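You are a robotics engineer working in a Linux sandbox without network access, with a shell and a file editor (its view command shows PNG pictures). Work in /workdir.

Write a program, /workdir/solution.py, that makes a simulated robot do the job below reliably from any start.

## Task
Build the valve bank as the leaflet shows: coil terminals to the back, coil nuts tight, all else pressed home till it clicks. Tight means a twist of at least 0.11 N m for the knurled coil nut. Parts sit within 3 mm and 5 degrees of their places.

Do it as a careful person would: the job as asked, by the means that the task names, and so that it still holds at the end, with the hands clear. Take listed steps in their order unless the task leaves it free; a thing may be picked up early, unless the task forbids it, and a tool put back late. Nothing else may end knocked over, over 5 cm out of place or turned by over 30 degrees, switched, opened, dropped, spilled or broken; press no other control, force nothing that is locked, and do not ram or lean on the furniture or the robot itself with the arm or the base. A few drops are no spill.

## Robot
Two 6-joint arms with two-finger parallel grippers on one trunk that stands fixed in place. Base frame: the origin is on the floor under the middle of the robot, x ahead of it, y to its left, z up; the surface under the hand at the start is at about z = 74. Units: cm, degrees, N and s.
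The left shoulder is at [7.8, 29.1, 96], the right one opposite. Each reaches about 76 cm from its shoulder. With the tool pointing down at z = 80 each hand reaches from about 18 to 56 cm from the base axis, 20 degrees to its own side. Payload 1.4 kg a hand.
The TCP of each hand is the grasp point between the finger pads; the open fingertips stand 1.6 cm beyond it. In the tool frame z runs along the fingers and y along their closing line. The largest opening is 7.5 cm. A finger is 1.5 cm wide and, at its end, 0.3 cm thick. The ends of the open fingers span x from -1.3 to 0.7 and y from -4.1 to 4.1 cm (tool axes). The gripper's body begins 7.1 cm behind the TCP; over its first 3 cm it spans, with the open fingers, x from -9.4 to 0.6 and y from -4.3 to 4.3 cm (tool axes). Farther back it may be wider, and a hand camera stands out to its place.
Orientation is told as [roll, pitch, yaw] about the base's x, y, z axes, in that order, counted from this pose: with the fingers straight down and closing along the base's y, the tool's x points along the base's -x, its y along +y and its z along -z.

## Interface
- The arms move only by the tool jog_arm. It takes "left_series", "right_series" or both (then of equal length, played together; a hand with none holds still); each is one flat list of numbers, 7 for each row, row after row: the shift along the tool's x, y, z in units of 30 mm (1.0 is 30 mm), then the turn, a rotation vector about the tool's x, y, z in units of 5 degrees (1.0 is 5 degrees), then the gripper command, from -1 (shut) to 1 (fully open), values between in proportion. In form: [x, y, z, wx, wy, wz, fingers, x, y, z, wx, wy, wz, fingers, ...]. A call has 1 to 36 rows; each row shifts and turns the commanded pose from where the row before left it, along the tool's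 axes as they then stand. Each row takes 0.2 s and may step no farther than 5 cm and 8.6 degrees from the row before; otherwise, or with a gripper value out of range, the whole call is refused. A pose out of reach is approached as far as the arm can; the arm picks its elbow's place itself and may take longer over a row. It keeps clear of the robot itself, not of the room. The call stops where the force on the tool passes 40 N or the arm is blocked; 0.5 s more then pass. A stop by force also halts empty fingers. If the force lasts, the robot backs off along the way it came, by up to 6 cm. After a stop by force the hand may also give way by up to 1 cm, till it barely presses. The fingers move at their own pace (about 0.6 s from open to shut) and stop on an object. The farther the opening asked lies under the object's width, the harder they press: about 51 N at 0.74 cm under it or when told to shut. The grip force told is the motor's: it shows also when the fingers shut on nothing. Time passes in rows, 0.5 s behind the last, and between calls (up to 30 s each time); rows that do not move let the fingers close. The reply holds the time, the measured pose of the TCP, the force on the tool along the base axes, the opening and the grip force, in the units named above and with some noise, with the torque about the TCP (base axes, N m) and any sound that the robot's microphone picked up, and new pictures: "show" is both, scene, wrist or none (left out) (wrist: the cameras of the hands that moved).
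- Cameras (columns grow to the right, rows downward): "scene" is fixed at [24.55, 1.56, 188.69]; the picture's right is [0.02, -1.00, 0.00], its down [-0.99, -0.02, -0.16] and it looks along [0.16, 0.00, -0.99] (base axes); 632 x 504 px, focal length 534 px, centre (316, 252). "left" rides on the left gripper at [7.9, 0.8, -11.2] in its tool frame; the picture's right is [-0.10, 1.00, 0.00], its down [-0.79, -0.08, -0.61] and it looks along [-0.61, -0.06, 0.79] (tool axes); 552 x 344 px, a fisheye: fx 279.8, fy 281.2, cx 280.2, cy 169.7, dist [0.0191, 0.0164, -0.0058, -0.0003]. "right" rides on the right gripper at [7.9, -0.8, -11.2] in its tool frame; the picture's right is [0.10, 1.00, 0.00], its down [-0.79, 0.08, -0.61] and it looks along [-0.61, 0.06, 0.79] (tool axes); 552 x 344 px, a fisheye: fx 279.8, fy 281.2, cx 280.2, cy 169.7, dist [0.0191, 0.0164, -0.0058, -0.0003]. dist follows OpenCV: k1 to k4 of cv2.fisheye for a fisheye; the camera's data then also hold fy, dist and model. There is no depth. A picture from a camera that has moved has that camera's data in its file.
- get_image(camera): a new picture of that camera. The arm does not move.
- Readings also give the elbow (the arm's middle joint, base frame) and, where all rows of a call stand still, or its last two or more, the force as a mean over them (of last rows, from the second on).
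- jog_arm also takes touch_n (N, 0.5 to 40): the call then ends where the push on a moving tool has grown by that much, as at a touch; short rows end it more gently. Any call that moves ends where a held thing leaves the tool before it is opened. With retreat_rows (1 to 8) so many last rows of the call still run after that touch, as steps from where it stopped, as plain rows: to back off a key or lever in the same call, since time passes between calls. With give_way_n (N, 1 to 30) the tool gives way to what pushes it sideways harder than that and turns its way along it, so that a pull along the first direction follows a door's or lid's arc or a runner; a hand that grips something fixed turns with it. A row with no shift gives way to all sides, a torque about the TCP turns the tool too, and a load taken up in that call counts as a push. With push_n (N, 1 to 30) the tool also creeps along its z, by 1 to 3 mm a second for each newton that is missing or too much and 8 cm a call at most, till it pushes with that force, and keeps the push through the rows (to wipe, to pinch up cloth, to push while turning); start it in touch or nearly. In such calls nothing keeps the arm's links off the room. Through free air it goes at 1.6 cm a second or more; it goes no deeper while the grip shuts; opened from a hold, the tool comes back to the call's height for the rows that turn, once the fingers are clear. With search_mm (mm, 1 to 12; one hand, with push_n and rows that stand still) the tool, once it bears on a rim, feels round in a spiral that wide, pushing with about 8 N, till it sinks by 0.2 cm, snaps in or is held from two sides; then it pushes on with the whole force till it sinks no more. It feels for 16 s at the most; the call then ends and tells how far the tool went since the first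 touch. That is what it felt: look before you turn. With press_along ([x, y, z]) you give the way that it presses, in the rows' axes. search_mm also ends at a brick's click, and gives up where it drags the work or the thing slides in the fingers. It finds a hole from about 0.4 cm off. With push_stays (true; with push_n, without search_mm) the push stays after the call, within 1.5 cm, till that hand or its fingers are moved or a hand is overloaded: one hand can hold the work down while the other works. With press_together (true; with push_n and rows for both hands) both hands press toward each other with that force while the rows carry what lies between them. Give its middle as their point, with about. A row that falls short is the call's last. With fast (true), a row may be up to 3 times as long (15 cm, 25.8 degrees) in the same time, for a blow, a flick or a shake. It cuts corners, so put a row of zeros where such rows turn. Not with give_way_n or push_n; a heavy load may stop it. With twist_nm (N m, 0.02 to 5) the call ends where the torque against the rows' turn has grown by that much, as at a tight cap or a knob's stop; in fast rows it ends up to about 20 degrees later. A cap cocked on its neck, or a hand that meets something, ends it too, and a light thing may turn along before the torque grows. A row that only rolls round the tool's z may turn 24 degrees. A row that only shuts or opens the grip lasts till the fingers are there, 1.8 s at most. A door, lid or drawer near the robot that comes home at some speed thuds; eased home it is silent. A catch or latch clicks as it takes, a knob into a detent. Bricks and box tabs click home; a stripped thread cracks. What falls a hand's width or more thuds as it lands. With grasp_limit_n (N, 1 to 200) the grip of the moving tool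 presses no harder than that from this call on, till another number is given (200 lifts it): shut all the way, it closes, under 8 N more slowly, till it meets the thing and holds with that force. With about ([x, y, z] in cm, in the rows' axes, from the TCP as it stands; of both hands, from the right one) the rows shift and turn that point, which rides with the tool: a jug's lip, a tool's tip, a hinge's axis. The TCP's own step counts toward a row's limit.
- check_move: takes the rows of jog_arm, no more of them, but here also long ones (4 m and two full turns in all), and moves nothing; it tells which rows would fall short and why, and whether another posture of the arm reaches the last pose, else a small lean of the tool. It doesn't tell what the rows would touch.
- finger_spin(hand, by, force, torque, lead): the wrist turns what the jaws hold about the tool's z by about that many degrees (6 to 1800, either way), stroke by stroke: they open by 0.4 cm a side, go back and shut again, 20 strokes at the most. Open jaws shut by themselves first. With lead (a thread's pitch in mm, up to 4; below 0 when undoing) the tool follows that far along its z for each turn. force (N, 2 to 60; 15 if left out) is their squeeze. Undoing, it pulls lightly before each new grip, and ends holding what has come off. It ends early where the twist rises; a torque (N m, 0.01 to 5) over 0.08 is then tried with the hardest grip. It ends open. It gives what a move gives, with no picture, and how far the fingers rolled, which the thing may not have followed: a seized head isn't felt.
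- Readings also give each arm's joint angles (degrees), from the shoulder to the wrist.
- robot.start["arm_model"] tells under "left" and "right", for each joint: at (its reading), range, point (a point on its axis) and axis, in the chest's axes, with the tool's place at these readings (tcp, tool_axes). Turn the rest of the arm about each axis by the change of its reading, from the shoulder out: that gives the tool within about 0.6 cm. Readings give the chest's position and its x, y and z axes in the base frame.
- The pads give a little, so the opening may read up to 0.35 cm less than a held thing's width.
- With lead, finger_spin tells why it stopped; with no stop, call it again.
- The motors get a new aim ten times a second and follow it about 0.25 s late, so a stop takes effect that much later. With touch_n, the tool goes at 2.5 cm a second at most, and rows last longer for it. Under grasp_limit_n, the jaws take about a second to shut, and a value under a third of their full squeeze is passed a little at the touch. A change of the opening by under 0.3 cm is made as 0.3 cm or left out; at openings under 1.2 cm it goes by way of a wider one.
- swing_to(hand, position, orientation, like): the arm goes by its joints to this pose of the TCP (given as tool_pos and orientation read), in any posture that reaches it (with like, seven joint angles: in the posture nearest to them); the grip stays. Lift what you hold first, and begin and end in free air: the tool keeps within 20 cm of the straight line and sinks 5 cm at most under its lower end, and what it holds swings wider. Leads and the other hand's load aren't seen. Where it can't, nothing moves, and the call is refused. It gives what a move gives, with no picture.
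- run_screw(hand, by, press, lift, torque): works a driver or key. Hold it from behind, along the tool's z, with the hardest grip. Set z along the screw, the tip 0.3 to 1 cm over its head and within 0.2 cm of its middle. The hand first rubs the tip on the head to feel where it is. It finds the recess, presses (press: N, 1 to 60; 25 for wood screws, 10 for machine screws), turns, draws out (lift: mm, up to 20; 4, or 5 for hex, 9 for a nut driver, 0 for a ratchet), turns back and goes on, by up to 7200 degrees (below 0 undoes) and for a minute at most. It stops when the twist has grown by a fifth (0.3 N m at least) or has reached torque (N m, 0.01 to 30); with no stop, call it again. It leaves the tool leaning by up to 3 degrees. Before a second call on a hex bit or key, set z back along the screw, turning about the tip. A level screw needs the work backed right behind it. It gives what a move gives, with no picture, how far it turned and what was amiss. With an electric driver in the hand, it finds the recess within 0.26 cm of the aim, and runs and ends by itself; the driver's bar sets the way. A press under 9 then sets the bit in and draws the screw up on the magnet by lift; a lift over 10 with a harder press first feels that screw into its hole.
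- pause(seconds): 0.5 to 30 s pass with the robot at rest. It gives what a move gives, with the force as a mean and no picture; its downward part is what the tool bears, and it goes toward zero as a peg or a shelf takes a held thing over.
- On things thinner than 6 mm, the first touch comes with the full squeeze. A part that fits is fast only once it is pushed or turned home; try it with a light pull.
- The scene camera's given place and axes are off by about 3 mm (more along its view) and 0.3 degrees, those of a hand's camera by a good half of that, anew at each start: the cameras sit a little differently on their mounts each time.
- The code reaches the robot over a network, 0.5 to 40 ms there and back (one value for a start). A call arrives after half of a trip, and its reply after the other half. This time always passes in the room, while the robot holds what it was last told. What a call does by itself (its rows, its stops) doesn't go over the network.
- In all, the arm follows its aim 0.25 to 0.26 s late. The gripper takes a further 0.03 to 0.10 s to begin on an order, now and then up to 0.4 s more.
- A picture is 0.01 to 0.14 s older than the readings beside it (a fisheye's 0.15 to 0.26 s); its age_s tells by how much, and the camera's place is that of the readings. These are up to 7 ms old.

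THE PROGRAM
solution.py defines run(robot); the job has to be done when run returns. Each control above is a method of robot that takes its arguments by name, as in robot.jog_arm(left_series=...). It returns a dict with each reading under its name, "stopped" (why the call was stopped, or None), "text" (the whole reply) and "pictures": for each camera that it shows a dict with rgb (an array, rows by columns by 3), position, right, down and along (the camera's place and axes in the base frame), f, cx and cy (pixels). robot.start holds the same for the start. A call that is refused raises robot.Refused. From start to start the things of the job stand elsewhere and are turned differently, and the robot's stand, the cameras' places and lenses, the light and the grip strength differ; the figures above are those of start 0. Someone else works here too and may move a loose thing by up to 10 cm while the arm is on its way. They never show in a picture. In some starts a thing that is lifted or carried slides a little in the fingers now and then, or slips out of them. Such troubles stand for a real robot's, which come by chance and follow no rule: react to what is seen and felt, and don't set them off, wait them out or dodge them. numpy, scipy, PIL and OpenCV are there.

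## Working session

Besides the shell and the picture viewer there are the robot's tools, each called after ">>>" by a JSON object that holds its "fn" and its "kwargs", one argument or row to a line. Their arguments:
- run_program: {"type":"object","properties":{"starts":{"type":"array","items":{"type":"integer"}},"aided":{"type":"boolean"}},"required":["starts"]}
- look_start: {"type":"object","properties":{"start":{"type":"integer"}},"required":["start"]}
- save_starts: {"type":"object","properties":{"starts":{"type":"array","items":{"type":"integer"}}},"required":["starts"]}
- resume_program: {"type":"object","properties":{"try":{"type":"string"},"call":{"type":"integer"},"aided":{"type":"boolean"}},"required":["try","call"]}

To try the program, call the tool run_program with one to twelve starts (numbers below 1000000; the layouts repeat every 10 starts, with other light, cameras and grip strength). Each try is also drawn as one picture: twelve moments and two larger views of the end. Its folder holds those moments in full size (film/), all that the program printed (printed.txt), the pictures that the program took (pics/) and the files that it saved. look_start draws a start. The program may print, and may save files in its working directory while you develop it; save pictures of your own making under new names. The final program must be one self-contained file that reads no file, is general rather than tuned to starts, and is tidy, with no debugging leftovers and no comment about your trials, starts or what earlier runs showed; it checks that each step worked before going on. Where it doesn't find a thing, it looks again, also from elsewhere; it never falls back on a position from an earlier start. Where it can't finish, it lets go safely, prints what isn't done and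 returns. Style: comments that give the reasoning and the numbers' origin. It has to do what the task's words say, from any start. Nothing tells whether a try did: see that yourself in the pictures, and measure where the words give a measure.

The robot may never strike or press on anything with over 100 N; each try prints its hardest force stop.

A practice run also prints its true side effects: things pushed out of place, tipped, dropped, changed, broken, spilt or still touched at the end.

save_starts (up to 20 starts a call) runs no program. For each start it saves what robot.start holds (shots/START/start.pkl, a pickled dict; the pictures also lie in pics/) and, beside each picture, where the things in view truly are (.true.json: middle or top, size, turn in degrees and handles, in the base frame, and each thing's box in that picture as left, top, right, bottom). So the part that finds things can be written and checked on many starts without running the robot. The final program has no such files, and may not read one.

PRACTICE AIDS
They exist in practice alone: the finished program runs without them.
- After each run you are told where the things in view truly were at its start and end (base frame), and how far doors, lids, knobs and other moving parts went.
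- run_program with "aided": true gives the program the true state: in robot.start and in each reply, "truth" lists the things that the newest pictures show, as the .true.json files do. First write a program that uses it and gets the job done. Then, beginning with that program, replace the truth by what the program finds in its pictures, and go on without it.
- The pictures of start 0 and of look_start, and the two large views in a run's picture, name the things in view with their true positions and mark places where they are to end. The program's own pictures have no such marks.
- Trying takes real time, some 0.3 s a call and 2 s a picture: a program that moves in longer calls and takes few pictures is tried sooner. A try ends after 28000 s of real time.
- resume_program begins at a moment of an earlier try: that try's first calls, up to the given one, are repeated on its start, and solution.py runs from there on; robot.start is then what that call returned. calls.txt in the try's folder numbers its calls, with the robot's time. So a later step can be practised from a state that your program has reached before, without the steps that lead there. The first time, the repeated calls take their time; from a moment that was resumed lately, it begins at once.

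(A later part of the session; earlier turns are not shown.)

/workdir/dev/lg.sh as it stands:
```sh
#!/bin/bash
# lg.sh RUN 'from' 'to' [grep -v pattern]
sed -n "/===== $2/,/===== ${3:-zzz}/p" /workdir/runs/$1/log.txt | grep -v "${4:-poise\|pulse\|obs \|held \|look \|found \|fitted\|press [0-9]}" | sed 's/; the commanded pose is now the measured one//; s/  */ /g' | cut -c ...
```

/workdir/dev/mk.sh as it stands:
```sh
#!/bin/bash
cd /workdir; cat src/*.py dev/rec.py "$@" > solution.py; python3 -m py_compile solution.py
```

```bash
cd /workdir; cat src/e_arm.py; cat dev/rec.py; cat dev/st.py
```

```text
# ---------------------------------------------------------------- the arms
# Link lengths, from robot.start["arm_model"]: the shoulder is 2 cm off the first joint's axis,
# then come the upper arm, the cranked forearm, the wrist link and the TCP, 4.41 cm off the roll axis.
SHOULDER, UPPER, FORE, WRIST = 2.0, 26.4, np.array([24.5, 6.0]), 7.4
TCP = pose([[0, 0, 1], [0, 1, 0], [-1, 0, 0]], [16.63, 0, -4.41])
DOWN = pose(np.diag([-1.0, 1.0, -1.0]))             # the tool pose that reads [0, 0, 0]
JOINTS = [0, 1, 3, 4, 5, 6]                         # the third of the seven readings is a dummy
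# Degrees by which each joint stops short of its aim (friction), and its droop, as the readings show them.
STICK = np.array([0.25, 1.35, 0.95, 0.75, 0.78, 0.82])
DROOP = np.array([0.0, 0.25, 0.2, 0.0, 0.0, 0.0])
# Share of that lag by which a link trails its own motor, as the hand camera shows it; of any more lag, FLEX.
GIVE, FLEX = np.array([0.50, 0.06, 0.05, 0.18, 0.25, 0.52]), 0.08
# A pulse of one row starts to move a wrist joint at this many degrees, and moves it by this share of the rest.
PULSE_START, PULSE_GAIN = np.array([1.6, 1.25, 1.15]), np.array([0.68, 0.45, 0.45])
SPRING = np.array([80.0, 80, 80, 11, 10, 7])              # N m per radian that the aim leads, from the force readings
PARK = np.array([95.0, -5.0, 105.0, 75.0, 0.0, 0.0])   # pointing sideways, out of the scene camera's way


class Arm:
    """One arm: kinematics, moves that allow for friction, and a running estimate of its true pose.

    Joint angles are kept with the signs of the right arm and with the wrist's 90 degrees taken off.
    """

    def __init__(self, robot, side):
        self.robot, self.side = robot, side
        model, chest = robot.start["arm_model"][side], np.array(robot.start["chest position"])
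        mirror = np.sign(model["axis"][0][2])
        self.signs = np.array([mirror, 1, 1, 1, -mirror, mirror])
        self.zero = np.array([0, 0, 0, 0, 90.0, 0])
        self.limits = np.sort((np.array(model["range"])[JOINTS].T - self.zero) * self.signs, axis=0)
        self.base = chest + [model["point"][0][0], model["point"][0][1], model["point"][1][2]]
        self.outward = np.sign(self.base[1])
        self.grip, self.q, self.heard, self.halted = 1.0, None, "", ""
        self.pops = []                                          # where the hand was when a push fit came out
        self.fits = [] #DEBUG
        self.edges = np.array([-STICK, STICK]) - DROOP          # how far the aim must lead to move a joint either way
        self.pulses = np.array([PULSE_START, PULSE_START])
        # Unknowns of the true pose and their spread: 6 joint offsets, sag of three joints, GIVE's error,
        # the shoulder's place, the camera's mount, and a remainder that holds only near the last look.
        self.spread = np.r_[1.0, 1.0, 1.5, 2.0, 1.5, 3.0, [0.08, 0.15, 0.5], [0.15, 0.04, 0.04, 0.1, 0.15, 0.15],
                            [0.6] * 3, [0.15] * 3, [0.2] * 3, [0.12] * 3, [0.25] * 3]
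        self.errors, self.doubt = np.zeros(len(self.spread)), np.diag(self.spread ** 2)
        self.note(robot.start)
        self.aim = self.q.copy()
        self.aim_pose = self.read.copy()
        self.mount = inverse(self.read) @ Picture(robot.start["pictures"][side]).pose

    def frames(self, q):
        """Poses of the six joints and of the TCP."""
        q = np.asarray(q, float)
        out = [shift(self.base) @ spin(EZ, q[..., 0])]
        for link, axis, angle in (((SHOULDER, 0, 0), EY, q[..., 1]), ((0, 0, UPPER), EY, q[..., 2] - 90),
                                  ((FORE[0], 0, FORE[1]), EY, q[..., 3]), ((WRIST, 0, 0), EZ, q[..., 4]),
                                  ((0, 0, 0), EX, q[..., 5])):
            out.append(out[-1] @ pose(turn(np.multiply.outer(angle, axis)), link))
        return out + [out[-1] @ TCP]

    def forward(self, q):
        return self.frames(q)[-1]

    def silhouette(self):
        joints = np.array(self.frames(self.q))[[1, 2, 3, 4, 6], :3, 3]
        return [(LIMB, shift(p)) for a, b in zip(joints, joints[1:]) for p in np.linspace(a, b, int(norm(b - a) / 8) + 2)]

    def jacobian(self, q):
        """cm and degrees at the TCP for each degree of each joint."""
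        frames = np.array(self.frames(q))
        axes = frames[np.arange(6), :3, [2, 1, 1, 1, 2, 0]]
        return np.vstack([np.radians(np.cross(axes, frames[6, :3, 3] - frames[:6, :3, 3])).T, axes.T])

    def solve(self, tool):
        """Joint angles (elbow up) for TCP poses; NaN where the arm is too short."""
        hand = tool @ inverse(TCP)
        wrist = hand[..., :3, 3] - self.base
        q1 = np.degrees(np.arctan2(wrist[..., 1], wrist[..., 0]))
        r = turn(np.multiply.outer(-q1, EZ)) @ hand[..., :3, :3]
        pitch = np.arctan2(-r[..., 2, 0], r[..., 0, 0])
        q5 = np.degrees(np.arcsin(np.clip(r[..., 1, 0], -1, 1)))
        q6 = np.degrees(np.arctan2(-r[..., 1, 2], r[..., 1, 1]))
        out = norm(wrist[..., :2]) - SHOULDER - WRIST * np.cos(pitch)
        up = wrist[..., 2] + WRIST * np.sin(pitch)
        fore, crank = norm(FORE), np.arctan2(FORE[0], FORE[1])
        cosine = (out ** 2 + up ** 2 - UPPER ** 2 - fore ** 2) / (2 * UPPER * fore)
        bend = np.arccos(np.where(np.abs(cosine) < 1, cosine, np.nan))
        q2 = np.degrees(np.arctan2(out, up) - np.arctan2(fore * np.sin(bend), UPPER + fore * np.cos(bend)))
        q3 = np.degrees(bend - crank) + 90
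        return np.stack([q1, q2, q3, np.degrees(pitch) - q2 - q3 + 90, q5, q6], axis=-1)

    def room(self, q):
        """Degrees left to the nearest joint limit; the elbow's is where it is nearly straight."""
        low = np.maximum(self.limits[0], [-125, -30, 20, -88, -70, -118])
        high = np.minimum(self.limits[1], [125, 118, 150, 88, 70, 118])
        return np.nan_to_num(np.minimum(q - low, high - q), nan=-99).min(axis=-1)

    # -- the true pose

    def bias(self, q, errors):
        """What the links' angles have beyond the readings; the sag grows with each joint's lever."""
        reach = np.radians(np.cumsum(q[..., 1:4], axis=-1))
        lever = np.stack([9 * np.sin(reach[..., 0]) + 5 * np.sin(reach[..., 1]), 5 * np.sin(reach[..., 1]),
                          np.sin(reach[..., 2])], axis=-1)
        out = np.broadcast_to(errors[:6], q.shape).copy()
        out[..., 1:4] += (errors[6:9] + [0.06, 0.1, 0.5]) * lever
        return out

    def true_pose(self, q, lag=0.0, errors=None):
        e = self.errors if errors is None else errors
        play = np.clip(lag, -1.4 * STICK, 1.4 * STICK)
        tool = self.forward(q + self.bias(q, e) + (GIVE + e[9:15]) * play + FLEX * (lag - play))
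        return pose(turn(e[27:30]) @ tool[..., :3, :3], tool[..., :3, 3] + e[15:18] + e[24:27])

    def expect(self, picture, spot):
        """Allows for the bench's frame being as far off as the scene camera's 0.3 cm and 0.3 degrees make it at a spot."""
        way = picture.pose[:3, 3] - spot
        self.doubt[15:17, 15:17] = np.eye(2) * (np.hypot(0.3, np.radians(0.3) * norm(way)) / unit(way)[2]) ** 2

    def lens(self, errors=None):
        """The camera in the tool's frame."""
        return moved(self.mount, (self.errors if errors is None else errors)[18:24])

    @property
    def tool(self):
        return self.true_pose(self.q, self.q - self.aim)

    def joints_for(self, tool):
        """The readings at which the tool truly has this pose."""
        e = self.errors
        links = self.solve(pose(turn(-e[27:30]) @ tool[..., :3, :3], tool[..., :3, 3] - e[15:18] - e[24:27]))
        return links - self.bias(links - self.bias(links, e), e)

    def observe(self, picture, things, others, centre, slack, guess=(0, 0, 0), carried=False, least=0.35):
        """Fits things in a picture, and shares what is amiss between the arm's unknowns and their own slack.

        This is a Kalman update. It gives the fit, whose motion then leads to the things' true poses, or None.
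        """
        tool = self.tool

        def seen(e):
            now = self.true_pose(self.q, self.q - self.aim, e)
            motion = picture.pose @ inverse(now @ self.lens(e)) @ (now @ inverse(tool) if carried else np.eye(4))
            return gap(shift(centre), motion @ shift(centre))

        picture.pose = tool @ self.lens()
        slope = np.array([seen(self.errors + 1e-3 * d) for d in np.eye(len(self.errors))]).T / 1e-3
        doubt = slope @ self.doubt @ slope.T + slack
        reach = np.clip(2.5 * np.sqrt(np.trace(doubt[:3, :3])) * picture.focal[0] / norm(centre - picture.pose[:3, 3]), 5, 44)
        size = max(solid.radius for solid, _ in things)
        fit, ray = None, unit(centre - picture.pose[:3, 3])
        # Distance shows only as size, so a poor fit is tried again from nearer and from farther.
        for depth in (0, -0.9, 0.9):
            if fit is None or fit.share < 0.55:
                again = Fit(picture, things, others, centre, doubt, 7 if np.any(guess) else reach, np.clip(size, 2, 5), guess + depth * ray)
                fit = again if fit is None or again.share > fit.share + 0.08 else fit
        log('      obs',len(things),round(size,1),'reach',round(reach),'share',round(fit.share,2),fit.count,getattr(fit,'step',None)); self.fits.append(fit) #DEBUG
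        if fit.share < least or fit.count < 20:
            return None
        gain = self.doubt @ slope.T @ np.linalg.inv(doubt)
        self.errors = self.errors + gain @ fit.step
        self.doubt = self.doubt - gain @ (doubt - np.linalg.inv(np.linalg.inv(doubt) + fit.weight)) @ gain.T
        before, picture.pose = picture.pose, self.tool @ self.lens()
        fit.motion = picture.pose @ inverse(before) @ fit.motion
        return fit

    def note(self, reply):
        """Takes in a reply's readings."""
        self.reply, side = reply, self.side
        self.width = reply[side + "_grip_width"]
        sounds = " ".join(line for line in reply["text"].splitlines() if line.startswith("heard"))
        self.heard += sounds
        self.pops += [reply[side + "_tool_pos"]] * ("pop" in sounds)
        if extra(reply) and self.q is not None: log('   !!',extra(reply)) #DEBUG
        rotation = Rotation.from_euler("xyz", reply[side + "_orientation"], degrees=True).as_matrix()
        self.read = pose(rotation, reply[side + "_tool_pos"]) @ DOWN
        q = (np.array(reply[side + "_joint angles"])[JOINTS] - self.zero) * self.signs
        # The joints are told to 0.1 degree only; the pose, told to 0.1 mm, refines them.
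        slope, trust = self.jacobian(q), np.diag([9.0, 9, 9, 1, 1, 1])
        q = q + np.linalg.solve(slope.T @ trust @ slope + np.eye(6), slope.T @ trust @ gap(self.forward(q), self.read))
        if self.q is not None:
            # The remainder fades over some 20 degrees of joint travel.
            keep = np.ones(len(self.errors))
            keep[24:] = np.exp(-norm(q - self.q) / 20)
            self.errors = self.errors * keep
            self.doubt = self.doubt * np.outer(keep, keep) + np.diag(self.spread ** 2 * (1 - keep ** 2))
        self.q = q

    # -- moving

    def send(self, aims, grip=None, rest=0, **options):
        """Plays joint aims as rows, then rest rows that stand still."""
        self.grip = self.grip if grip is None else grip
        rows, poses = [], [self.aim_pose]
        for tool in list(self.forward(np.array(aims))) if len(aims) else []:
            step = inverse(poses[-1]) @ tool
            rows.append(np.r_[step[:3, 3] / 3, turn_of(step) / 5, self.grip])
            poses.append(tool)
        rows += [np.r_[np.zeros(6), self.grip]] * rest
        poses += poses[-1:] * rest
        for first in range(0, len(rows), 36):
            series = [round(float(v), 5) for row in rows[first:first + 36] for v in row]
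            self.note(self.robot.jog_arm(**{self.side + "_series": series}, **options))
            text = self.reply["text"]
            self.halted = self.reply["stopped"] or ("short" if "commanded pose is now" in text or "out of reach" in text else "")
            if self.halted or "push_n" in options:
                return self.reset_aim()
            self.aim_pose = poses[min(first + 36, len(rows))]
            self.aim = self.solve(self.aim_pose)

    def reset_aim(self):
        """Sets the commanded pose anew, by a swing to where the tool already is.

        A stop or a push leaves that pose unknown, and over some hundred rows it drifts by millimetres.
        """
        aim = self.forward(self.slack())
        angles = Rotation.from_matrix((aim @ DOWN)[:3, :3]).as_euler("xyz", degrees=True)
        try:
            self.note(self.robot.swing_to(hand=self.side, position=aim[:3, 3].tolist(), orientation=angles.tolist(),
                                          like=self.reply[self.side + "_joint angles"]))
        except self.robot.Refused:
            log('   REFUSED swing') #DEBUG
            aim = self.read if self.halted else self.aim_pose
        self.aim_pose, self.aim = aim, self.solve(aim)

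    def follow(self, path, speed=4.0, push=0.0, **options):
        """Runs through joint postures, leading each joint by its friction. speed is in cm a row, push in N downward."""
        aims, q, lead = [], self.q, np.clip(self.aim - self.q, *self.edges)
        for goal in path:
            probe = self.forward(np.linspace(q, goal, 7))
            length = 6 * max(norm(np.diff(probe[:, :3, 3], axis=0)).max() / speed,
                             norm(turn_of(inverse(probe[:-1]) @ probe[1:])).max() / min(2 * speed, 7.0))
            count = max(1, int(np.ceil(length)))
            # A joint that hardly has to move is left as it is.
            lead = np.where(np.abs(goal - q) > 0.1, self.lead(goal - q), lead)
            aims += list(np.linspace(q, goal, count + 1)[1:] + lead + self.springs(goal, -push * EZ, np.zeros(3)))
            q, way = goal, goal - q
        self.send(self.paced(aims), **options)
        if not self.halted and not push:
            # The lag scatters from move to move, so the rule follows it only slowly.
            self.edges += 0.12 * (self.aim - self.q - self.edges) * np.array([way < -0.3, way > 0.3])
            self.edges = np.clip(self.edges, *np.array([[-2 * STICK, 0.3 * STICK], [-0.3 * STICK, 2 * STICK]]) - DROOP)

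    def lead(self, way):
        return np.where(way > 0, self.edges[1], self.edges[0])

    def paced(self, aims):
        """The aims within the joints' ranges and split into steps that a row may take."""
        out = [self.aim]
        for aim in np.clip(aims, np.maximum(self.limits[0] + 0.5, [-180, -90, 16, -90, -90, -180]), self.limits[1] - 0.5):
            step = gap(*self.forward(np.array([out[-1], aim])))
            count = int(max(norm(step[:3]) / 4.7, norm(step[3:]) / 8.1)) + 1
            out += list(np.linspace(out[-1], aim, count + 1)[1:])
        return out[1:]

    def line(self, goal, step=1.0):
        """Joint postures along the straight line to a true TCP pose."""
        start = self.true_pose(self.q)
        way = gap(start, goal)
        count = int(max(norm(way[:3]) / step, norm(way[3:]) / (8 * step))) + 1
        path = self.joints_for(np.array([moved(start, way * k / count) for k in range(1, count + 1)]))
        if self.room(path).min() < -3:
            raise Snag("out of reach")
        return path

    def slope_at(self, point, q=None):
        """As jacobian, for a point that rides with the tool."""
        q = self.q if q is None else q
        slope = self.jacobian(q)
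        slope[:3] += np.radians(np.cross(slope[3:].T, self.true_pose(q)[:3, :3] @ point)).T
        return slope

    def springs(self, q, force, point):
        """The lag at which the motors push a point that rides with the tool with a force (N along the base's axes)."""
        return np.degrees(force @ np.degrees(self.slope_at(point, q)[:3]) / 100 / SPRING) if force.any() else np.zeros(6)

    def slack(self):
        """The aim midway between the friction's edges, at which the aim's own scatter stirs no joint."""
        return self.q + self.edges.mean(axis=0)

    def over(self, goal, point, height):
        """The pose from which the shoulder alone swings a point of the tool down by height cm to the goal."""
        q = self.joints_for(goal)
        if self.room(q) < -3:
            raise Snag("out of reach")
        return self.true_pose(q + np.eye(6)[1] * height / self.slope_at(point, q)[2, 1])

    def raised(self, tool, height):
        """The pose straight above, as the shoulder and the wrist's pitch reach it while the elbow stays as it is."""
        q = self.joints_for(tool)
        if self.room(q) < -3:
            raise Snag("out of reach")
        for _ in range(4):
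            q[[1, 3]] += np.linalg.lstsq(self.jacobian(q)[:3, [1, 3]], height / 4 * EZ, rcond=None)[0]
        return self.true_pose(q)

    def poise(self, goal, point, height, level, within, twist):
        """Stops height cm (give or take level) above a goal, where the shoulder alone swings a point onto its place.

        The big joints stick and jump by millimetres, so the last of the miss is taken out with pulses of the wrist.
        twist is the turn about the vertical, in degrees, that does no harm. Tells whether the hand had to move.
        """
        over = self.over(goal, point, max(height, 0.5))
        trust, runs = np.diag(np.array([within, within, np.inf, 2.0, 2.0, twist]) ** -2.0), 0
        boost = 0.0
        for k in range(12):
            slope = self.slope_at(point)
            miss = gap(self.true_pose(self.q) @ shift(point), goal @ shift(point))
            high, arc = -miss[2] - height, slope[:, 1] / slope[2, 1]
            miss, wrist = miss - arc * miss[2], slope[:, 3:] - np.outer(arc, slope[2, 3:])
            log('      poise',high+height,miss,self.aim-self.q) #DEBUG
            aside = norm(miss[:2]) > within * (1 + k // 4 / 3) or abs(miss[5]) > twist
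            if runs < 3 and (abs(high) > 2.5 or norm(miss[:2]) > 0.8 or norm(miss[3:5]) > 3 + runs):
                runs += 1
                self.follow(self.line(over), 1.0, rest=3)
            elif high < -level or high > level and not aside:
                # Short swings tend to fall short by 1 to 3 mm.
                boost = np.clip(boost * (boost * high > 0) + 0.1 * np.sign(high), -0.5, 0.5)
                self.lower(high + boost, point)
                self.relax()
            elif aside:
                self.pulse(np.linalg.solve(wrist.T @ trust @ wrist + 0.3 * np.eye(3), wrist.T @ trust @ miss))
            else:
                break
            if self.halted:
                raise Snag("the arm was stopped")
        return k > 0

    def pulse(self, step):
        """Moves the wrist joints a little by a brief kick of their aims, and learns how hard a kick each needs."""
        step = np.clip(step, -1.3, 1.3) * (np.abs(step) > 0.06)
        way, before = ((step > 0).astype(int), np.arange(3)), self.q
        kick = np.sign(step) * self.pulses[way] + step / PULSE_GAIN
        self.send(self.paced([self.slack() + np.r_[0, 0, 0, kick], self.slack() + np.r_[0, 0, 0, step]]))
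        short = np.sign(step) * (step - (self.q - before)[3:])
        self.pulses[way] = np.clip(self.pulses[way] + 0.55 * short, 0.7, 3.2)
        log('      pulse',step,self.q-before,self.pulses.ravel()) #DEBUG

    def lower(self, depth, point):
        """Swings down by the shoulder alone; what the tool meets stops it softly, at about 3 N for each cm too many."""
        step = depth / -self.slope_at(point)[2, 1]
        aims = np.tile(self.slack(), (int(abs(depth) / 0.6) + 2, 1))
        aims[:, 1] = self.q[1] + self.lead(step)[1] + np.linspace(0, step, len(aims))
        b=self.q #DEBUG
        self.send(self.paced(aims), rest=1)
        log('      lower',depth,step,self.q-b,self.edges[:,1]) #DEBUG

    def relax(self):
        """Takes all push off, so that nothing jumps when the hand lets go; a loaded arm springs back in stages."""
        for _ in range(3):
            before = self.q
            self.send(self.paced([self.slack()]))
            if np.abs(self.q - before).max() < 0.3:
                break

    def pressing(self, force, point):
        """The aim that pushes a point that rides with the tool down with so many N."""
        lag = self.springs(self.q, -force * EZ, point)
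        return self.q + lag + np.where(np.abs(lag) > 0.2, self.lead(lag), 0)

    def press(self, point, forces):
        """Pushes down harder step by step, till something clicks home or the arm can give no more."""
        for force in forces:
            if self.clicked() or self.width < 0.3 and self.thing:
                break
            aim = self.pressing(force, point)
            self.send(self.paced([aim]), rest=1)
            log('      press',force,carry(self.tool,point),self.reply[self.side+'_ft_force'],self.width,self.heard,self.halted) #DEBUG
            # A stem binds if the push is a little aslant; swaying it round by 3 N finds the straight one.
            if force >= 20 and not self.clicked() and not self.halted:
                self.send(self.paced(np.vstack([aim + self.springs(self.q, 3 * spin(EZ, ROUND[::2])[:, :3, 0], point), aim])), rest=1)
                log('      press',force+100,carry(self.tool,point),self.reply[self.side+'_ft_force'],self.width,self.heard,self.halted) #DEBUG
            if self.halted:
                break

    def clicked(self):
        return "snap" in self.heard or "click" in self.heard

    def open(self, width):
        self.send([], grip=min(width / 3.75 - 1, 1.0), rest=3)

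    def shut(self, force=200):
        self.send([], grip=-1.0, rest=3, grasp_limit_n=force)

    def look(self):
        """A picture at rest, with the best estimate of the camera's pose."""
        self.reset_aim()
        self.send([], rest=1, show="wrist")
        pictures = self.reply["pictures"] or self.robot.get_image(camera=self.side)["pictures"]
        # Even at rest, the play in the joints lets the remainder drift a little from look to look.
        self.doubt[24:, 24:] += np.diag((0.15 * self.spread[24:]) ** 2)
        picture = Picture(pictures[self.side], self.tool @ self.lens())
        self.fits=[]; REC.append(dict(tag=TAG[0],t=self.reply['time'],side=self.side,held=getattr(self,'held',None),pic=small(pictures[self.side]),pose=picture.pose,tool=self.tool,q=self.q,aim=self.aim,width=self.width,truth=self.reply.get('truth'),fits=self.fits,errors=self.errors)); log('    look',len(REC)-1,TAG[0],self.reply['time']) #DEBUG
        return picture


import pickle, time, os, sys
np.set_printoptions(precision=2,suppress=True,linewidth=200)
REC=[]; LAGS=[]
TAG=['']
LOGF=[None]
def log(*a):
    if LOGF[0] is None: LOGF[0]=open('log.txt','w',buffering=1)
    print(*[round(float(x),2) if isinstance(x,(float,np.floating)) else x for x in a],file=LOGF[0])
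def say(*a,quiet=True):
    log(*a)
    if not quiet: print(*[round(float(x),2) if isinstance(x,(float,np.floating)) else x for x in a])
def small(p): return {**p,'rgb':cv2.imencode('.jpg',p['rgb'],[1,97,cv2.IMWRITE_JPEG_SAMPLING_FACTOR,cv2.IMWRITE_JPEG_SAMPLING_FACTOR_444])[1].tobytes()}
def dump():
    pickle.dump([{**r,'fits':[dict(pixels=f.edges.pixels.astype('f4'),matched=f.matched.astype('f2'),share=f.share) for f in r.get('fits',[]) if hasattr(f,'edges')]} for r in REC],open('rec.pkl','wb'))
    pickle.dump(LAGS,open('lags.pkl','wb'))
def extra(reply):
    return [l for l in reply['text'].split('\n') if not l.startswith(('time','left_','right_','chest','left j','right j','stops so far'))]
def truths(reply,near,r=2.5):
    T=reply.get('truth'); T=T['things'] if isinstance(T,dict) else T
    return [(x['name'],x['centre'],x['yaw'],x['tilt']) for x in T or [] if norm(np.array(x['centre'])-near)<r]
T0=time.time()


def SKIP(step): return time.time()-T0>4500
# st.py RUN... : per step: sim time, grips (arm lean), offers, taps, snags
import sys,glob,re
for run in sys.argv[1:]:
  for d in sorted(glob.glob('/workdir/runs/'+run+'*')):
    txt=open(d+'/log.txt').read(); parts=re.split(r'^===== ',txt,flags=re.M); print('##',d.split('/')[-1]); out=[]
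    for p in parts:
        L=p.split('\n'); name=re.sub(r' (on|in) the| valve','',re.sub(r'[ 0-9.]+$','',L[0]))[:14] if p is not parts[0] else 'pre'
        s='';last=''
        for l in L:
            if l.startswith('   pick'):
                m=re.search(r' ([LR]) \[.*lean (\S+)',l); last=m[1]+str(int(float(m[2])))
            elif l.startswith('    grasp'): s+=' '+last
            elif l.startswith('      search'): s+='s'
            elif l.startswith('    pressed'): s+='!' if 'True True' in l else '+' if ' True False' in l else 'x'
            elif l.startswith('SNAG'): s+=' <'+re.sub(r"the |part |Snag|[(']",'',l.split('Snag')[-1].split(')')[0])[:14]+'>'
            elif l.startswith('== drag'): s+=' drag'
            elif l.startswith('== block'): s+=' blk'
            elif re.match(r'    look \d+ tap',l): s+='t'
            elif l.startswith('    stroke') and 'turned' in l: s+='.'
        out.append(name+':'+re.sub(r'\.+',lambda m:'('+str(len(m[0]))+')',s))
    print(' | '.join(out))
```

```bash
cd /workdir; for d in runs/036_*; do echo $d $(grep '^=====' $d/log.txt | tail -1 | cut -c1-80) $(stat -c %y $d/log.txt | cut -c12-19); done; python3 dev/st.py 036_ | fold -w 230
```

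```text
runs/036_start50 ===== nipple 2974.5 2904.3 2230 21:17:43
runs/036_start51 ===== nipple 3632.4 3570.0 2684 21:24:14
runs/036_start52 ===== nipple 3191.8 3127.6 2292 21:18:06
runs/036_start53 ===== nipple 3420.9 3394.8 2509 21:20:52
runs/036_start54 ===== nipple 1524.8 2889.4 2131 21:15:10
runs/036_start55 ===== nipple 2870.4 2816.7 2044 21:15:09
runs/036_start56 ===== nipple 1062.2 2798.6 2029 21:13:21
runs/036_start57 ===== yellow valve 428.3 496.6 565 20:47:47
runs/036_start58 ===== nipple 7145.2 7623.2 4422 21:56:05
runs/036_start59 ===== nipple 1512.2 3470.0 2549 21:22:04
## 036_start50
pre: | stock [('blue': | blue: R43 L30 L10! | green: L-30 L20! | yellow: L-30 L20! | orange: L50 R-30 R20! | plate: L0 R10! | coil blue: L10+ | coil green: L20+ | coil yellow: L30+ | coil orange: L40+ | nut blue: R40xx+(12) | nut 
green: R30+(14) | nut yellow: R20+(15) | nut orange: R20+(13) | stopper yellow: R10 R50! | stopper orange: R30 R40! | back silencer: R30 R-30! | front silencer: R0 R-30! | gauge: L40! | nipple: R-30+ttt
## 036_start51
pre: | stock [('blue': | blue: drag L40 R45 drag R30 L20! | green: L-30 L20! | yellow: L-30 L-30 L30! | orange: L50 R20! | plate: R20! | coil blue: L30+ | coil green: L30+ | coil yellow: L40+ | coil orange: L50s+ | nut blue: L30+(
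14) | nut green: L30+(16) | nut yellow: R30+(16) | nut orange: R30+(16) | stopper yellow: R10 L40+tt | stopper orange: R40!ttttttt | back silencer: R-30s+t | front silencer: R40 R-30! | gauge: L5! | nipple: R-30+t
## 036_start52
pre: | stock [('blue': | blue: R35 blk R25 R20 L20! | green: L40 L20! | yellow: L-30 R20 <slipped out of> L-30 R20s! | orange: L40 R20s! | plate: L10 R20! | coil blue: L30+ | coil green: L30+ | coil yellow: L40+ | coil orange: L50
+ | nut blue: L20+(15) | nut green: R30+(16) | nut yellow: R20+(14) | nut orange: R20+(14) | stopper yellow: R30 R50! | stopper orange: R35 R50! | back silencer: R0 R-30s! | front silencer: R10 R-30! | gauge: L35! | nipple: R-30+t
## 036_start53
pre: | stock [('blue': | blue: L20 R42 L10! | green: L30 L-40 L20! | yellow: <arm was stoppe> <arm was stoppe> R0 R-30 R20s! | orange: L-30 R20s! | plate: L0 R20! | coil blue: L10+ | coil green: L20+ | coil yellow: L30+ | coil ora
nge: L40+ | nut blue: R40xx+(12) | nut green: R30+(18) | nut yellow: R30+(16) | nut orange: R40xx+(14) | stopper yellow: R40 L40s! | stopper orange: R10 R50! | back silencer: R5 R-30 <sits askew in > R-30! | front silencer: R28! |
 gauge: R50+t | nipple: R-30+t
## 036_start54
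pre: | stock [('blue': | blue: <a finger has l> R30 L20s! | green: L0 <slipped out of> L0 L40 L20s! | yellow: L-30 R20! | orange: L50 R20! | plate: L30 R10! | coil blue: L20+ | coil green: L30+ | coil yellow: L40+ | coil orange: L
0 R10+ | nut blue: L30+(15) | nut green: R30+(14) | nut yellow: R20+(12) | nut orange: R40+(12) | stopper yellow: R40 R50! | stopper orange: R30 R40! | back silencer: R-30! | front silencer: R28! | gauge: R30! | nipple: R10 R-30+t
## 036_start55
pre: | stock [('blue': | blue: R20 L10! | green: L50 L20! | yellow: R-30 R20! | orange: L0 L-40 R20! | plate: R10! | coil blue: L20+ | coil green: L30+ | coil yellow: L40+ | coil orange: L50+t | nut blue: R30+(14) | nut green: R20
+(14) | nut yellow: R30+(12) | nut orange: R30+(12) | stopper yellow: R-10 R50! | stopper orange: L50+t | back silencer: R-30! | front silencer: R-30! | gauge: L30! | nipple: R-30+ttt
## 036_start56
pre: | stock [('blue': | blue: R30 L40 R10! | green: L40 R20! | yellow: L40 R20! | orange: L10 R20! | plate: L30 R10! | coil blue: R40+ | coil green: R10+ | coil yellow: L20 R10+ | coil orange: L40 R10+ | nut blue: R20+(12) | nut 
green: R10+(12) | nut yellow: R10+(12) | nut orange: R10+(12) | stopper yellow: R50! | stopper orange: R40 R50! | back silencer: R39 R-30+t | front silencer: R50! | gauge: R-20! | nipple: R30 R-30!
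## 036_start57
pre: | stock [('blue': | blue: R20 R30 drag R10! | green: L40 R20! | yellow:
## 036_start58
pre: | stock [('blue': | blue: blk L30 drag drag <it is nowhere > L40 R10s! | green: L0 L40 R20s! | yellow: L40 R20s! | orange: L20 L-40 R20s! | plate: L0 R10! | coil blue: L-10 R20+ | coil green: L20 R20+ | coil yellow: R10+ | co
il orange: L0 R10+ | nut blue: R20+(13) | nut green: R20+(12) | nut yellow: R10+(12) | nut orange: <it is nowhere > <it is nowhere > <it is nowhere > <it is nowhere > <it is nowhere > <it is nowhere > <it is nowhere > <it is nowhe
re > | stopper yellow: R40! | stopper orange: R40! | back silencer: R20 R-30+t | front silencer: R10 R-30! | gauge: R20! | nipple: R10 R-30! <it is nowhere >
## 036_start59
pre: | stock [('blue': | blue: drag R30 L30s! | green: L40 R20! | yellow: R30 R20! | orange: L0 R-30 R20! | plate: L0 R10 R10! | coil blue: R10+ | coil green: L40+ | coil yellow: R30+ | coil orange: R50sxsxsxsxsx <does not find > 
L0 R10+ | nut blue: R20+(12) | nut green: <is not where i> R10+(12) | nut yellow: R30+(12) | nut orange: R10+(12) | stopper yellow: R40 <or its seat is> R50! | stopper orange: R-30 R50! | back silencer: R9 R-30sxsx! | front silenc
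er: R10 R-30! | gauge: R20! | nipple: R10 R-30+t
```

```bash
cd /workdir; W=200 dev/lg.sh 036_start51 'stopper in the orange' 'back silencer' 'pulse|poise|lower|obs |held' | head -150
```

```text
===== stopper in the orange valve 3075.3 2962.4 2342
 later silencer [ 68.69 -25.64 74.88] 3.15
 pick stopper R [ 37.22 -46.06 74.63] lean 40.0 yaw -15.19 w 1.27 $ 3.92 14.72 True False
 look 218 pick stopper 3094.6
 rest 0 12.79 2.77 0.98 62
 find stopper [ 0.37 -0.37 -0. ] 0
 obs 1 1.6 reach 22 share 0.95 76 [ 0.23 -0.38 0.11 -0.05 -0.06 -1.44]
 look 219 confirm stopper 3100.6
 rest 0 10.17 2.65 0.79 45
 rest 1 5.19 1.42 0.49 53
 find stopper [-0.18 0. 0. ] 0
 obs 1 1.6 reach 13 share 0.76 58 [-0.14 0.03 -0.04 0.01 0.03 0.5 ]
 look 220 confirm stopper 3106.3
 rest 0 10.3 2.62 0.78 49
 find stopper [-0.18 0. 0. ] 0
 obs 1 1.6 reach 14 share 0.79 60 [-0.07 -0.05 -0.03 -0. 0.03 -2.73]
 confirm stopper [ 37.2 -46.36 74.63] True
 pick stopper R [ 37.2 -46.36 74.63] lean 40.0 yaw -17.72 w 1.27 $ 3.85 14.64 True False
 look 221 pick stopper 3112.4
 rest 0 13.34 2.83 1.0 62
 find stopper [0.37 0. 0. ] 0
 obs 1 1.6 reach 21 share 0.95 78 [ 0.21 0. 0.05 -0.01 -0.02 -1.33]
 pick stopper R [ 37.35 -46.34 74.63] lean 40.0 yaw -16.33 w 1.27 $ 3.59 14.39 True False
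 look 222 pick stopper 3116.3
 obs 1 1.6 reach 21 share 0.93 82 [ 0.03 0.07 0. 0.02 0.04 -0.14]
 poise -0.06 [-0.22 0.12 0. 0.28 -0.1 -0.77] [-0.04 -0.25 -0.2 0.2 0.18 -0.19]
 poise 0.39 [ 0.14 -0.04 0. -0.23 -0.93 -0.72] [ 0.05 0.85 -0.24 -0.7 0.16 -0.16]
 pulse [-0.58 0. 0.19] [-0.15 -0.05 -0.01 -0.43 0. 0.11] [1.32 1.48 1.04 0.77 1.07 1.82]
 poise 0.52 [ 0.08 0.09 0. -0.15 -0.67 -0.49] [ 0.1 -0.29 -0.22 -0. 0.2 -0.24]
 lower 1.42 2.44 [-0.07 1.15 0.01 -0.11 -0.04 -0.08] [-1.84 1.17]
 touch True 0.12 0.1
 grasp stopper width 1.12 1.27 57.0 [ 0.02 0.12 -0.02 0.03 -0.67 -0.42]
 look 223 pick stopper 3124.1
 held 0 0.0 0.91 49 [ 0. -0. 0.01 0.04 0.15 -0.01]
 look 224 insert stopper in the orange valve 3134.7
 obs 1 20.7 reach 8 share 0.81 384 [-0.12 0.06 0.12 0.04 -0.07 -0.03]
 obs 1 5.0 reach 5 share 0.89 28 [-0.03 -0.01 -0.01 0.12 -0.16 -0.03]
 held 0 0.0 0.55 49 [ 0.01 -0. -0. -0.07 -0.13 -0.01]
 poise 2.26 [-0.39 0.09 0. 0.03 -0.41 -0.48] [ 0.04 -0.28 -0.25 0.33 0.18 -0.29]
 pulse [1.3 1.3 0.44] [-0.04 -0.01 -0.03 1.29 1.75 0.4 ] [1.32 1.48 1.04 0.77 0.82 1.84]
 poise 1.68 [-0.1 -0.05 0. -1.03 -1.84 -0.69] [-0. -0.32 -0.2 0.16 -0.25 -0.27]
 pulse [0.41 0.11 0.12] [-0.01 0.01 -0. 0.38 0.03 0.01] [1.32 1.48 1.04 0.79 0.86 1.9 ]
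 poise 1.62 [-0.03 0.03 0. -0.83 -2.07 -0.67] [-0.03 -0.34 -0.23 0.18 0.28 -0.2 ]
 lower 1.07 1.33 [-0.06 0.89 0.03 -0.05 0.01 -0.01] [-1.84 1.17]
 poise 0.97 [ 0.01 0.04 0. -0.83 -2.11 -0.68] [-0.12 -0.26 -0.2 0.08 0.19 -0.32]
 look 225 insert stopper in the orange valve 3140.2
 obs 1 20.7 reach 5 share 0.89 443 [-0.02 -0.05 0.03 -0.14 -0.08 -0.05]
 obs 1 5.0 reach 5 share 0.8 50 [-0.03 -0.02 -0.01 0.37 -0.17 0.01]
 held 0 0.0 0.66 49 [-0. -0. -0. -0.06 -0.11 -0. ]
 poise 0.93 [ 0.01 0.06 0. -0.46 -2.25 -0.62] [-0.02 -0.32 -0.23 -0.15 0.22 -0.34]
 entry 1 [0.17 0.13 0.92 1.33 1.38 0.51]
 lower 2.15 2.67 [-0.03 1.72 -0.07 -0.2 -0.08 -0.03] [-1.84 1.17]
 press 4 [50.58 -7.02 80.13] [1.3, 0.7, 5.9] 1.12 
 press 8 [50.5 -6.81 79.33] [2.0, 1.4, 8.5] 1.12 
 press 12 [50.63 -6.93 79.37] [0.4, -1.3, 14.7] 1.12 
 press 16 [50.56 -6.94 79.33] [-0.8, 1.2, 18.2] 1.12 
 !! ['heard: snap']
 press 20 [50.55 -6.83 79.29] [0.5, 1.2, 23.2] 1.12 heard: snap 
 pressed stopper in the orange valve True True [ 0.01 0.13 0.02 0.68 3.07 -28.68]
 !! ['heard: pop']
 look 226 check stopper in the orange valve 3153.6
 obs 1 20.7 reach 6 share 0.81 459 [-0.04 0.07 0.04 -0.03 -0.07 0.04]
 obs 1 5.0 reach 5 share 0.73 68 [-0.02 -0.01 -0.01 0.19 -0.15 -0.17]
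 fitted stopper in the orange valve 0.0 0.76 52 [ 0.01 -0.01 0.06 -0.2 -0.24 -0. ]
 fitted stopper in the orange valve 0.4 0.81 54 [-0.01 0. 0.41 0.42 0.21 0. ]
 off stopper in the orange valve [-0.01 0. 0.41 0.42 0.21 0. ] [([50.8, -6.8, 80.9], 155.0, 0)]
 look 227 check yellow valve 3163.5
 obs 1 20.7 reach 7 share 0.9 692 [ 0.02 0.05 -0.01 0.13 -0.15 -0.03]
 fitted yellow valve 0.0 0.87 417 [ 0.02 0.01 0.04 0.52 -0.45 -0.79]
 off yellow valve [ 0.02 0.01 0.04 0.52 -0.45 -0.79] [([53.5, -2.0, 80.7], -91.0, 0)]
 tap right 7.77 lean 25.0 yaw 75.0
 look 228 tap 3169.5
 obs 1 20.7 reach 8 share 0.57 166 [-0.02 0. 0. 0. 0.03 -0.01]
 poise 3.12 [-0.04 -0.27 0. -0.67 0.56 -0.68] [-0.07 -0.22 -0.17 0.01 0.19 -0.31]
 pulse [ 0.41 -0.66 0. ] [-0.01 -0. -0.02 0.56 -0.69 -0.07] [1.32 1.46 1.04 0.71 0.86 1.9 ]
 poise 3.04 [ 0.04 0.05 0. 0.14 0.48 -0.5 ] [-0.03 -0.33 -0.24 -0.1 0.23 -0.24]
 lower 2.44 2.61 [-0.03 2.18 0.01 -0.07 -0.03 -0.01] [-1.83 1.16]
 poise 1.08 [ 0.12 0.14 0. 0.18 0.44 -0.47] [-0.04 -0.25 -0.27 -0.04 0.2 -0.3 ]
 pulse [-0.42 0.18 0.1 ] [ 0.1 -0.01 -0.02 -0.31 0.22 0.2 ] [1.38 1.46 1.04 0.71 0.84 1.85]
 poise 1.14 [ 0.1 -0.07 0. -0.16 0.51 -0.46] [-0.15 -0.32 -0.24 -0.06 0.17 -0.41]
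 pulse [-0.11 -0.34 0.07] [-0.02 -0. -0. -0.21 -0.38 0.12] [1.32 1.44 1.04 0.71 0.84 1.82]
 poise 1.15 [-0.04 0. 0. 0.05 0.81 -0.21] [-0.03 -0.33 -0.26 0.15 0.24 -0.36]
 lower 2.62 2.81 [-0.05 2.32 -0. -0. 0.02 -0.03] [-1.83 1.16]
 press 5 [52.92 -2.14 80.42] [1.4, 0.9, 6.6] 0.0 
 tapped -0.03
 press 10 [52.87 -2.01 80.42] [-0.8, -0.1, 11.9] 0.0 
 press 15 [52.93 -2.04 80.45] [1.9, 1.5, 18.1] 0.0 
 press 20 [52.83 -1.99 80.43] [-1.9, -1.5, 22.3] 0.0 
 press 120 [52.87 -2.25 80.33] [-0.2, 0.2, 23.4] 0.0 
 press 24 [52.79 -2.25 80.02] [-3.6, 0.7, 25.5] 0.0 
 press 124 [52.87 -2.19 80.25] [0.9, 1.0, 26.8] 0.0 
 !! ['stopped in row 2 (right hand): the arm was blocked (hand on something outside)']
 press 28 [52.83 -2.21 80.34] [-2.0, -1.0, 1.6] 0.0 stopped in row 2 (right hand): the arm was blocked (hand on something outside)
 look 229 check yellow valve 3196.3
 obs 1 20.7 reach 8 share 0.87 224 [-0.06 0.04 0.03 -0.01 0.08 0.03]
 fitted yellow valve 0.0 0.86 422 [ 0.01 0.07 -0.02 0.37 0.52 -0.62]
 off yellow valve [ 0.01 0.07 -0.02 0.37 0.52 -0.62] [([53.5, -2.0, 80.7], -91.0, 0)]
 tap right 9.69 lean 35.0 yaw -0.0
 look 230 tap 3204.4
 obs 1 20.7 reach 9 share 0.88 311 [ 0.01 0.08 0.05 0.09 0.04 -0.02]
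 poise 3.06 [-0.34 -0.19 0. -0.67 0.96 0.15] [ 0.06 -0.35 -0.3 0.34 0.12 -0.2 ]
 pulse [ 1.06 0.14 -0.15] [ 0.02 -0.01 0. 0.72 0.03 -0.18] [1.32 1.44 1.03 0.9 0.91 1.82]
 poise 2.93 [-0.1 -0.05 0. -0.25 0.46 -0.03] [-0.07 -0.36 -0.3 0.4 0.32 -0.28]
 pulse [ 0.3 0.07 -0. ] [-0.05 -0.01 0. 0.51 -0.01 -0. ] [1.32 1.44 1.03 0.79 0.95 1.82]
 poise 2.85 [ 0.03 0.11 0. -0.01 0.11 0.03] [ 0. -0.36 -0.3 -0.15 0.28 -0.31]
 pulse [-0.21 0.21 -0. ] [-0.05 0. -0.02 -0.04 0.39 0.01] [1.41 1.44 1.03 0.79 0.85 1.82]
 poise 2.85 [ 0.04 0.02 0. -0.33 -0.03 -0.12] [ 0. -0.37 -0.28 -0.11 0.02 -0.32]
 lower 2.25 2.4 [ 0.06 1.96 0.04 0.03 -0.01 0.01] [-1.94 1.21]
 poise 1.11 [ 0.13 0.08 0. -0.35 -0.1 -0.12] [ 0.03 -0.27 -0.29 0.07 0.13 -0.3 ]
 pulse [-0.42 -0. -0.11] [-0.04 -0.02 0.02 -0.49 0.01 -0.12] [1.38 1.44 1.02 0.79 0.85 1.82]
 poise 1.2 [-0.03 0.02 0. -0.51 0.22 -0.18] [-0. -0.35 -0.31 0.12 0.19 -0.3 ]
 lower 2.66 2.85 [-0. 2.37 0.05 -0.04 -0.01 -0.02] [-1.94 1.21]
 press 5 [52.89 -2.18 80.32] [0.2, -0.1, 6.0] 0.0 
 tapped -0.15
 press 10 [52.88 -2.06 80.33] [2.1, 1.1, 11.7] 0.0 
 press 15 [52.82 -2.01 80.35] [-2.3, -1.6, 16.8] 0.0 
 !! ['stopped in row 2 (right hand): the arm was blocked (hand on something outside)']
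 press 20 [52.74 -2.2 80.18] [-2.3, -1.1, 1.3] 0.0 stopped in row 2 (right hand): the arm was blocked (hand on something outside)
 look 231 check yellow valve 3223.7
 obs 1 20.7 reach 7 share 0.89 566 [ 0.03 -0.07 0.01 0.02 0.01 -0.04]
 fitted yellow valve 0.0 0.82 371 [ 0.01 -0.02 0.06 0.7 -0.58 -0.83]
 off yellow valve [ 0.01 -0.02 0.06 0.7 -0.58 -0.83] [([53.5, -2.0, 80.6], -91.0, 0)]
 look 232 check orange valve 3229.5
 obs 1 20.7 reach 7 share 0.9 718 [-0.03 -0.02 -0.03 -0.02 -0.07 -0.09]
 fitted orange valve 0.0 0.85 415 [ 0.02 0.01 0.01 0.56 -0.2 -0.46]
 off orange valve [ 0.02 0.01 0.01 0.56 -0.2 -0.46] [([53.5, -6.8, 80.6], -91.0, 0)]
 tap right 7.08 lean 20.0 yaw 90.0
 look 233 tap 3236.6
 obs 1 20.7 reach 8 share 0.9 61 [-0. -0.02 0.01 -0.1 0.01 -0.01]
 poise 3.77 [-0.4 -0.67 0. -0.74 1.24 -0.92] [-0.13 -0.36 -0.26 0.27 0.2 -0.39]
 poise 1.15 [ 0.01 -0.21 0. -0.29 -0.04 -0.14] [-0.47 1.61 -1.2 1.16 -0.09 0.94]
 pulse [ 0.2 -0.57 -0. ] [ 0.11 -0.05 -0.06 0.36 -0.79 -0. ] [1.38 1.33 1.02 0.7 0.85 1.82]
 poise 1.19 [ 0.06 -0.02 0. 0.55 0.01 -0.13] [-0.16 -0.27 -0.2 -0.12 0.41 -0.31]
 lower 2.67 3.0 [ 0.01 2.28 0.51 -0.31 0.08 -0.03] [-1.91 1.26]
 press 5 [52.78 -7.06 80.31] [3.1, 1.0, 8.2] 0.0 
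 tapped -0.13
 press 10 [52.8 -6.99 80.35] [4.2, 2.6, 14.3] 0.0 
 press 15 [52.78 -6.93 80.37] [3.1, 2.0, 19.5] 0.0 
 press 20 [52.72 -6.78 80.42] [-3.8, -1.3, 23.2] 0.0 
 press 120 [52.77 -6.91 80.4 ] [-2.9, -0.5, 22.5] 0.0 
 press 24 [52.68 -6.94 80.25] [-0.4, -0.3, 27.0] 0.0 
 press 124 [52.66 -6.96 80.26] [-1.8, -0.2, 26.8] 0.0 
 !! ['stopped in row 2 (right hand): the arm was blocked (hand on something outside)']
 press 28 [52.64 -6.94 80.28] [-3.2, -1.3, 1.5] 0.0 stopped in row 2 (right hand): the arm was blocked (hand on something outside)
 look 234 check orange valve 3261.1
 obs 1 20.7 reach 8 share 0.77 153 [-0.06 -0.01 0.03 -0.07 0.04 0.01]
 fitted orange valve 0.0 0.91 389 [-0. 0.07 -0.05 0.71 -0.02 -0.82]
 fitted orange valve 0.4 0.91 471 [-0. 0.05 -0.02 0.7 -0.03 -0.83]
 off orange valve [-0. 0.05 -0.02 0.7 -0.03 -0.83] [([53.5, -6.8, 80.6], -91.0, 0)]
 tap right 8.44 lean 30.0 yaw 60.0
```

```bash
cd /workdir; dev/mk.sh; python3 dev/undef.py solution.py; cp -r src dev/src_v9; (nohup sh -c 'for i in $(seq 1 400); do echo $(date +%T) $(free -m | sed -n 2p); sleep 15; done' > /tmp/mem.log 2>&1 &) ; du -sh runs; df -h /workdir | tail -1
```

```text
undefined set()
unknown self attrs {'STEP'}
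unused set()
7.0G	runs
/dev/vda        252G  8.7G   73G  11% /
```

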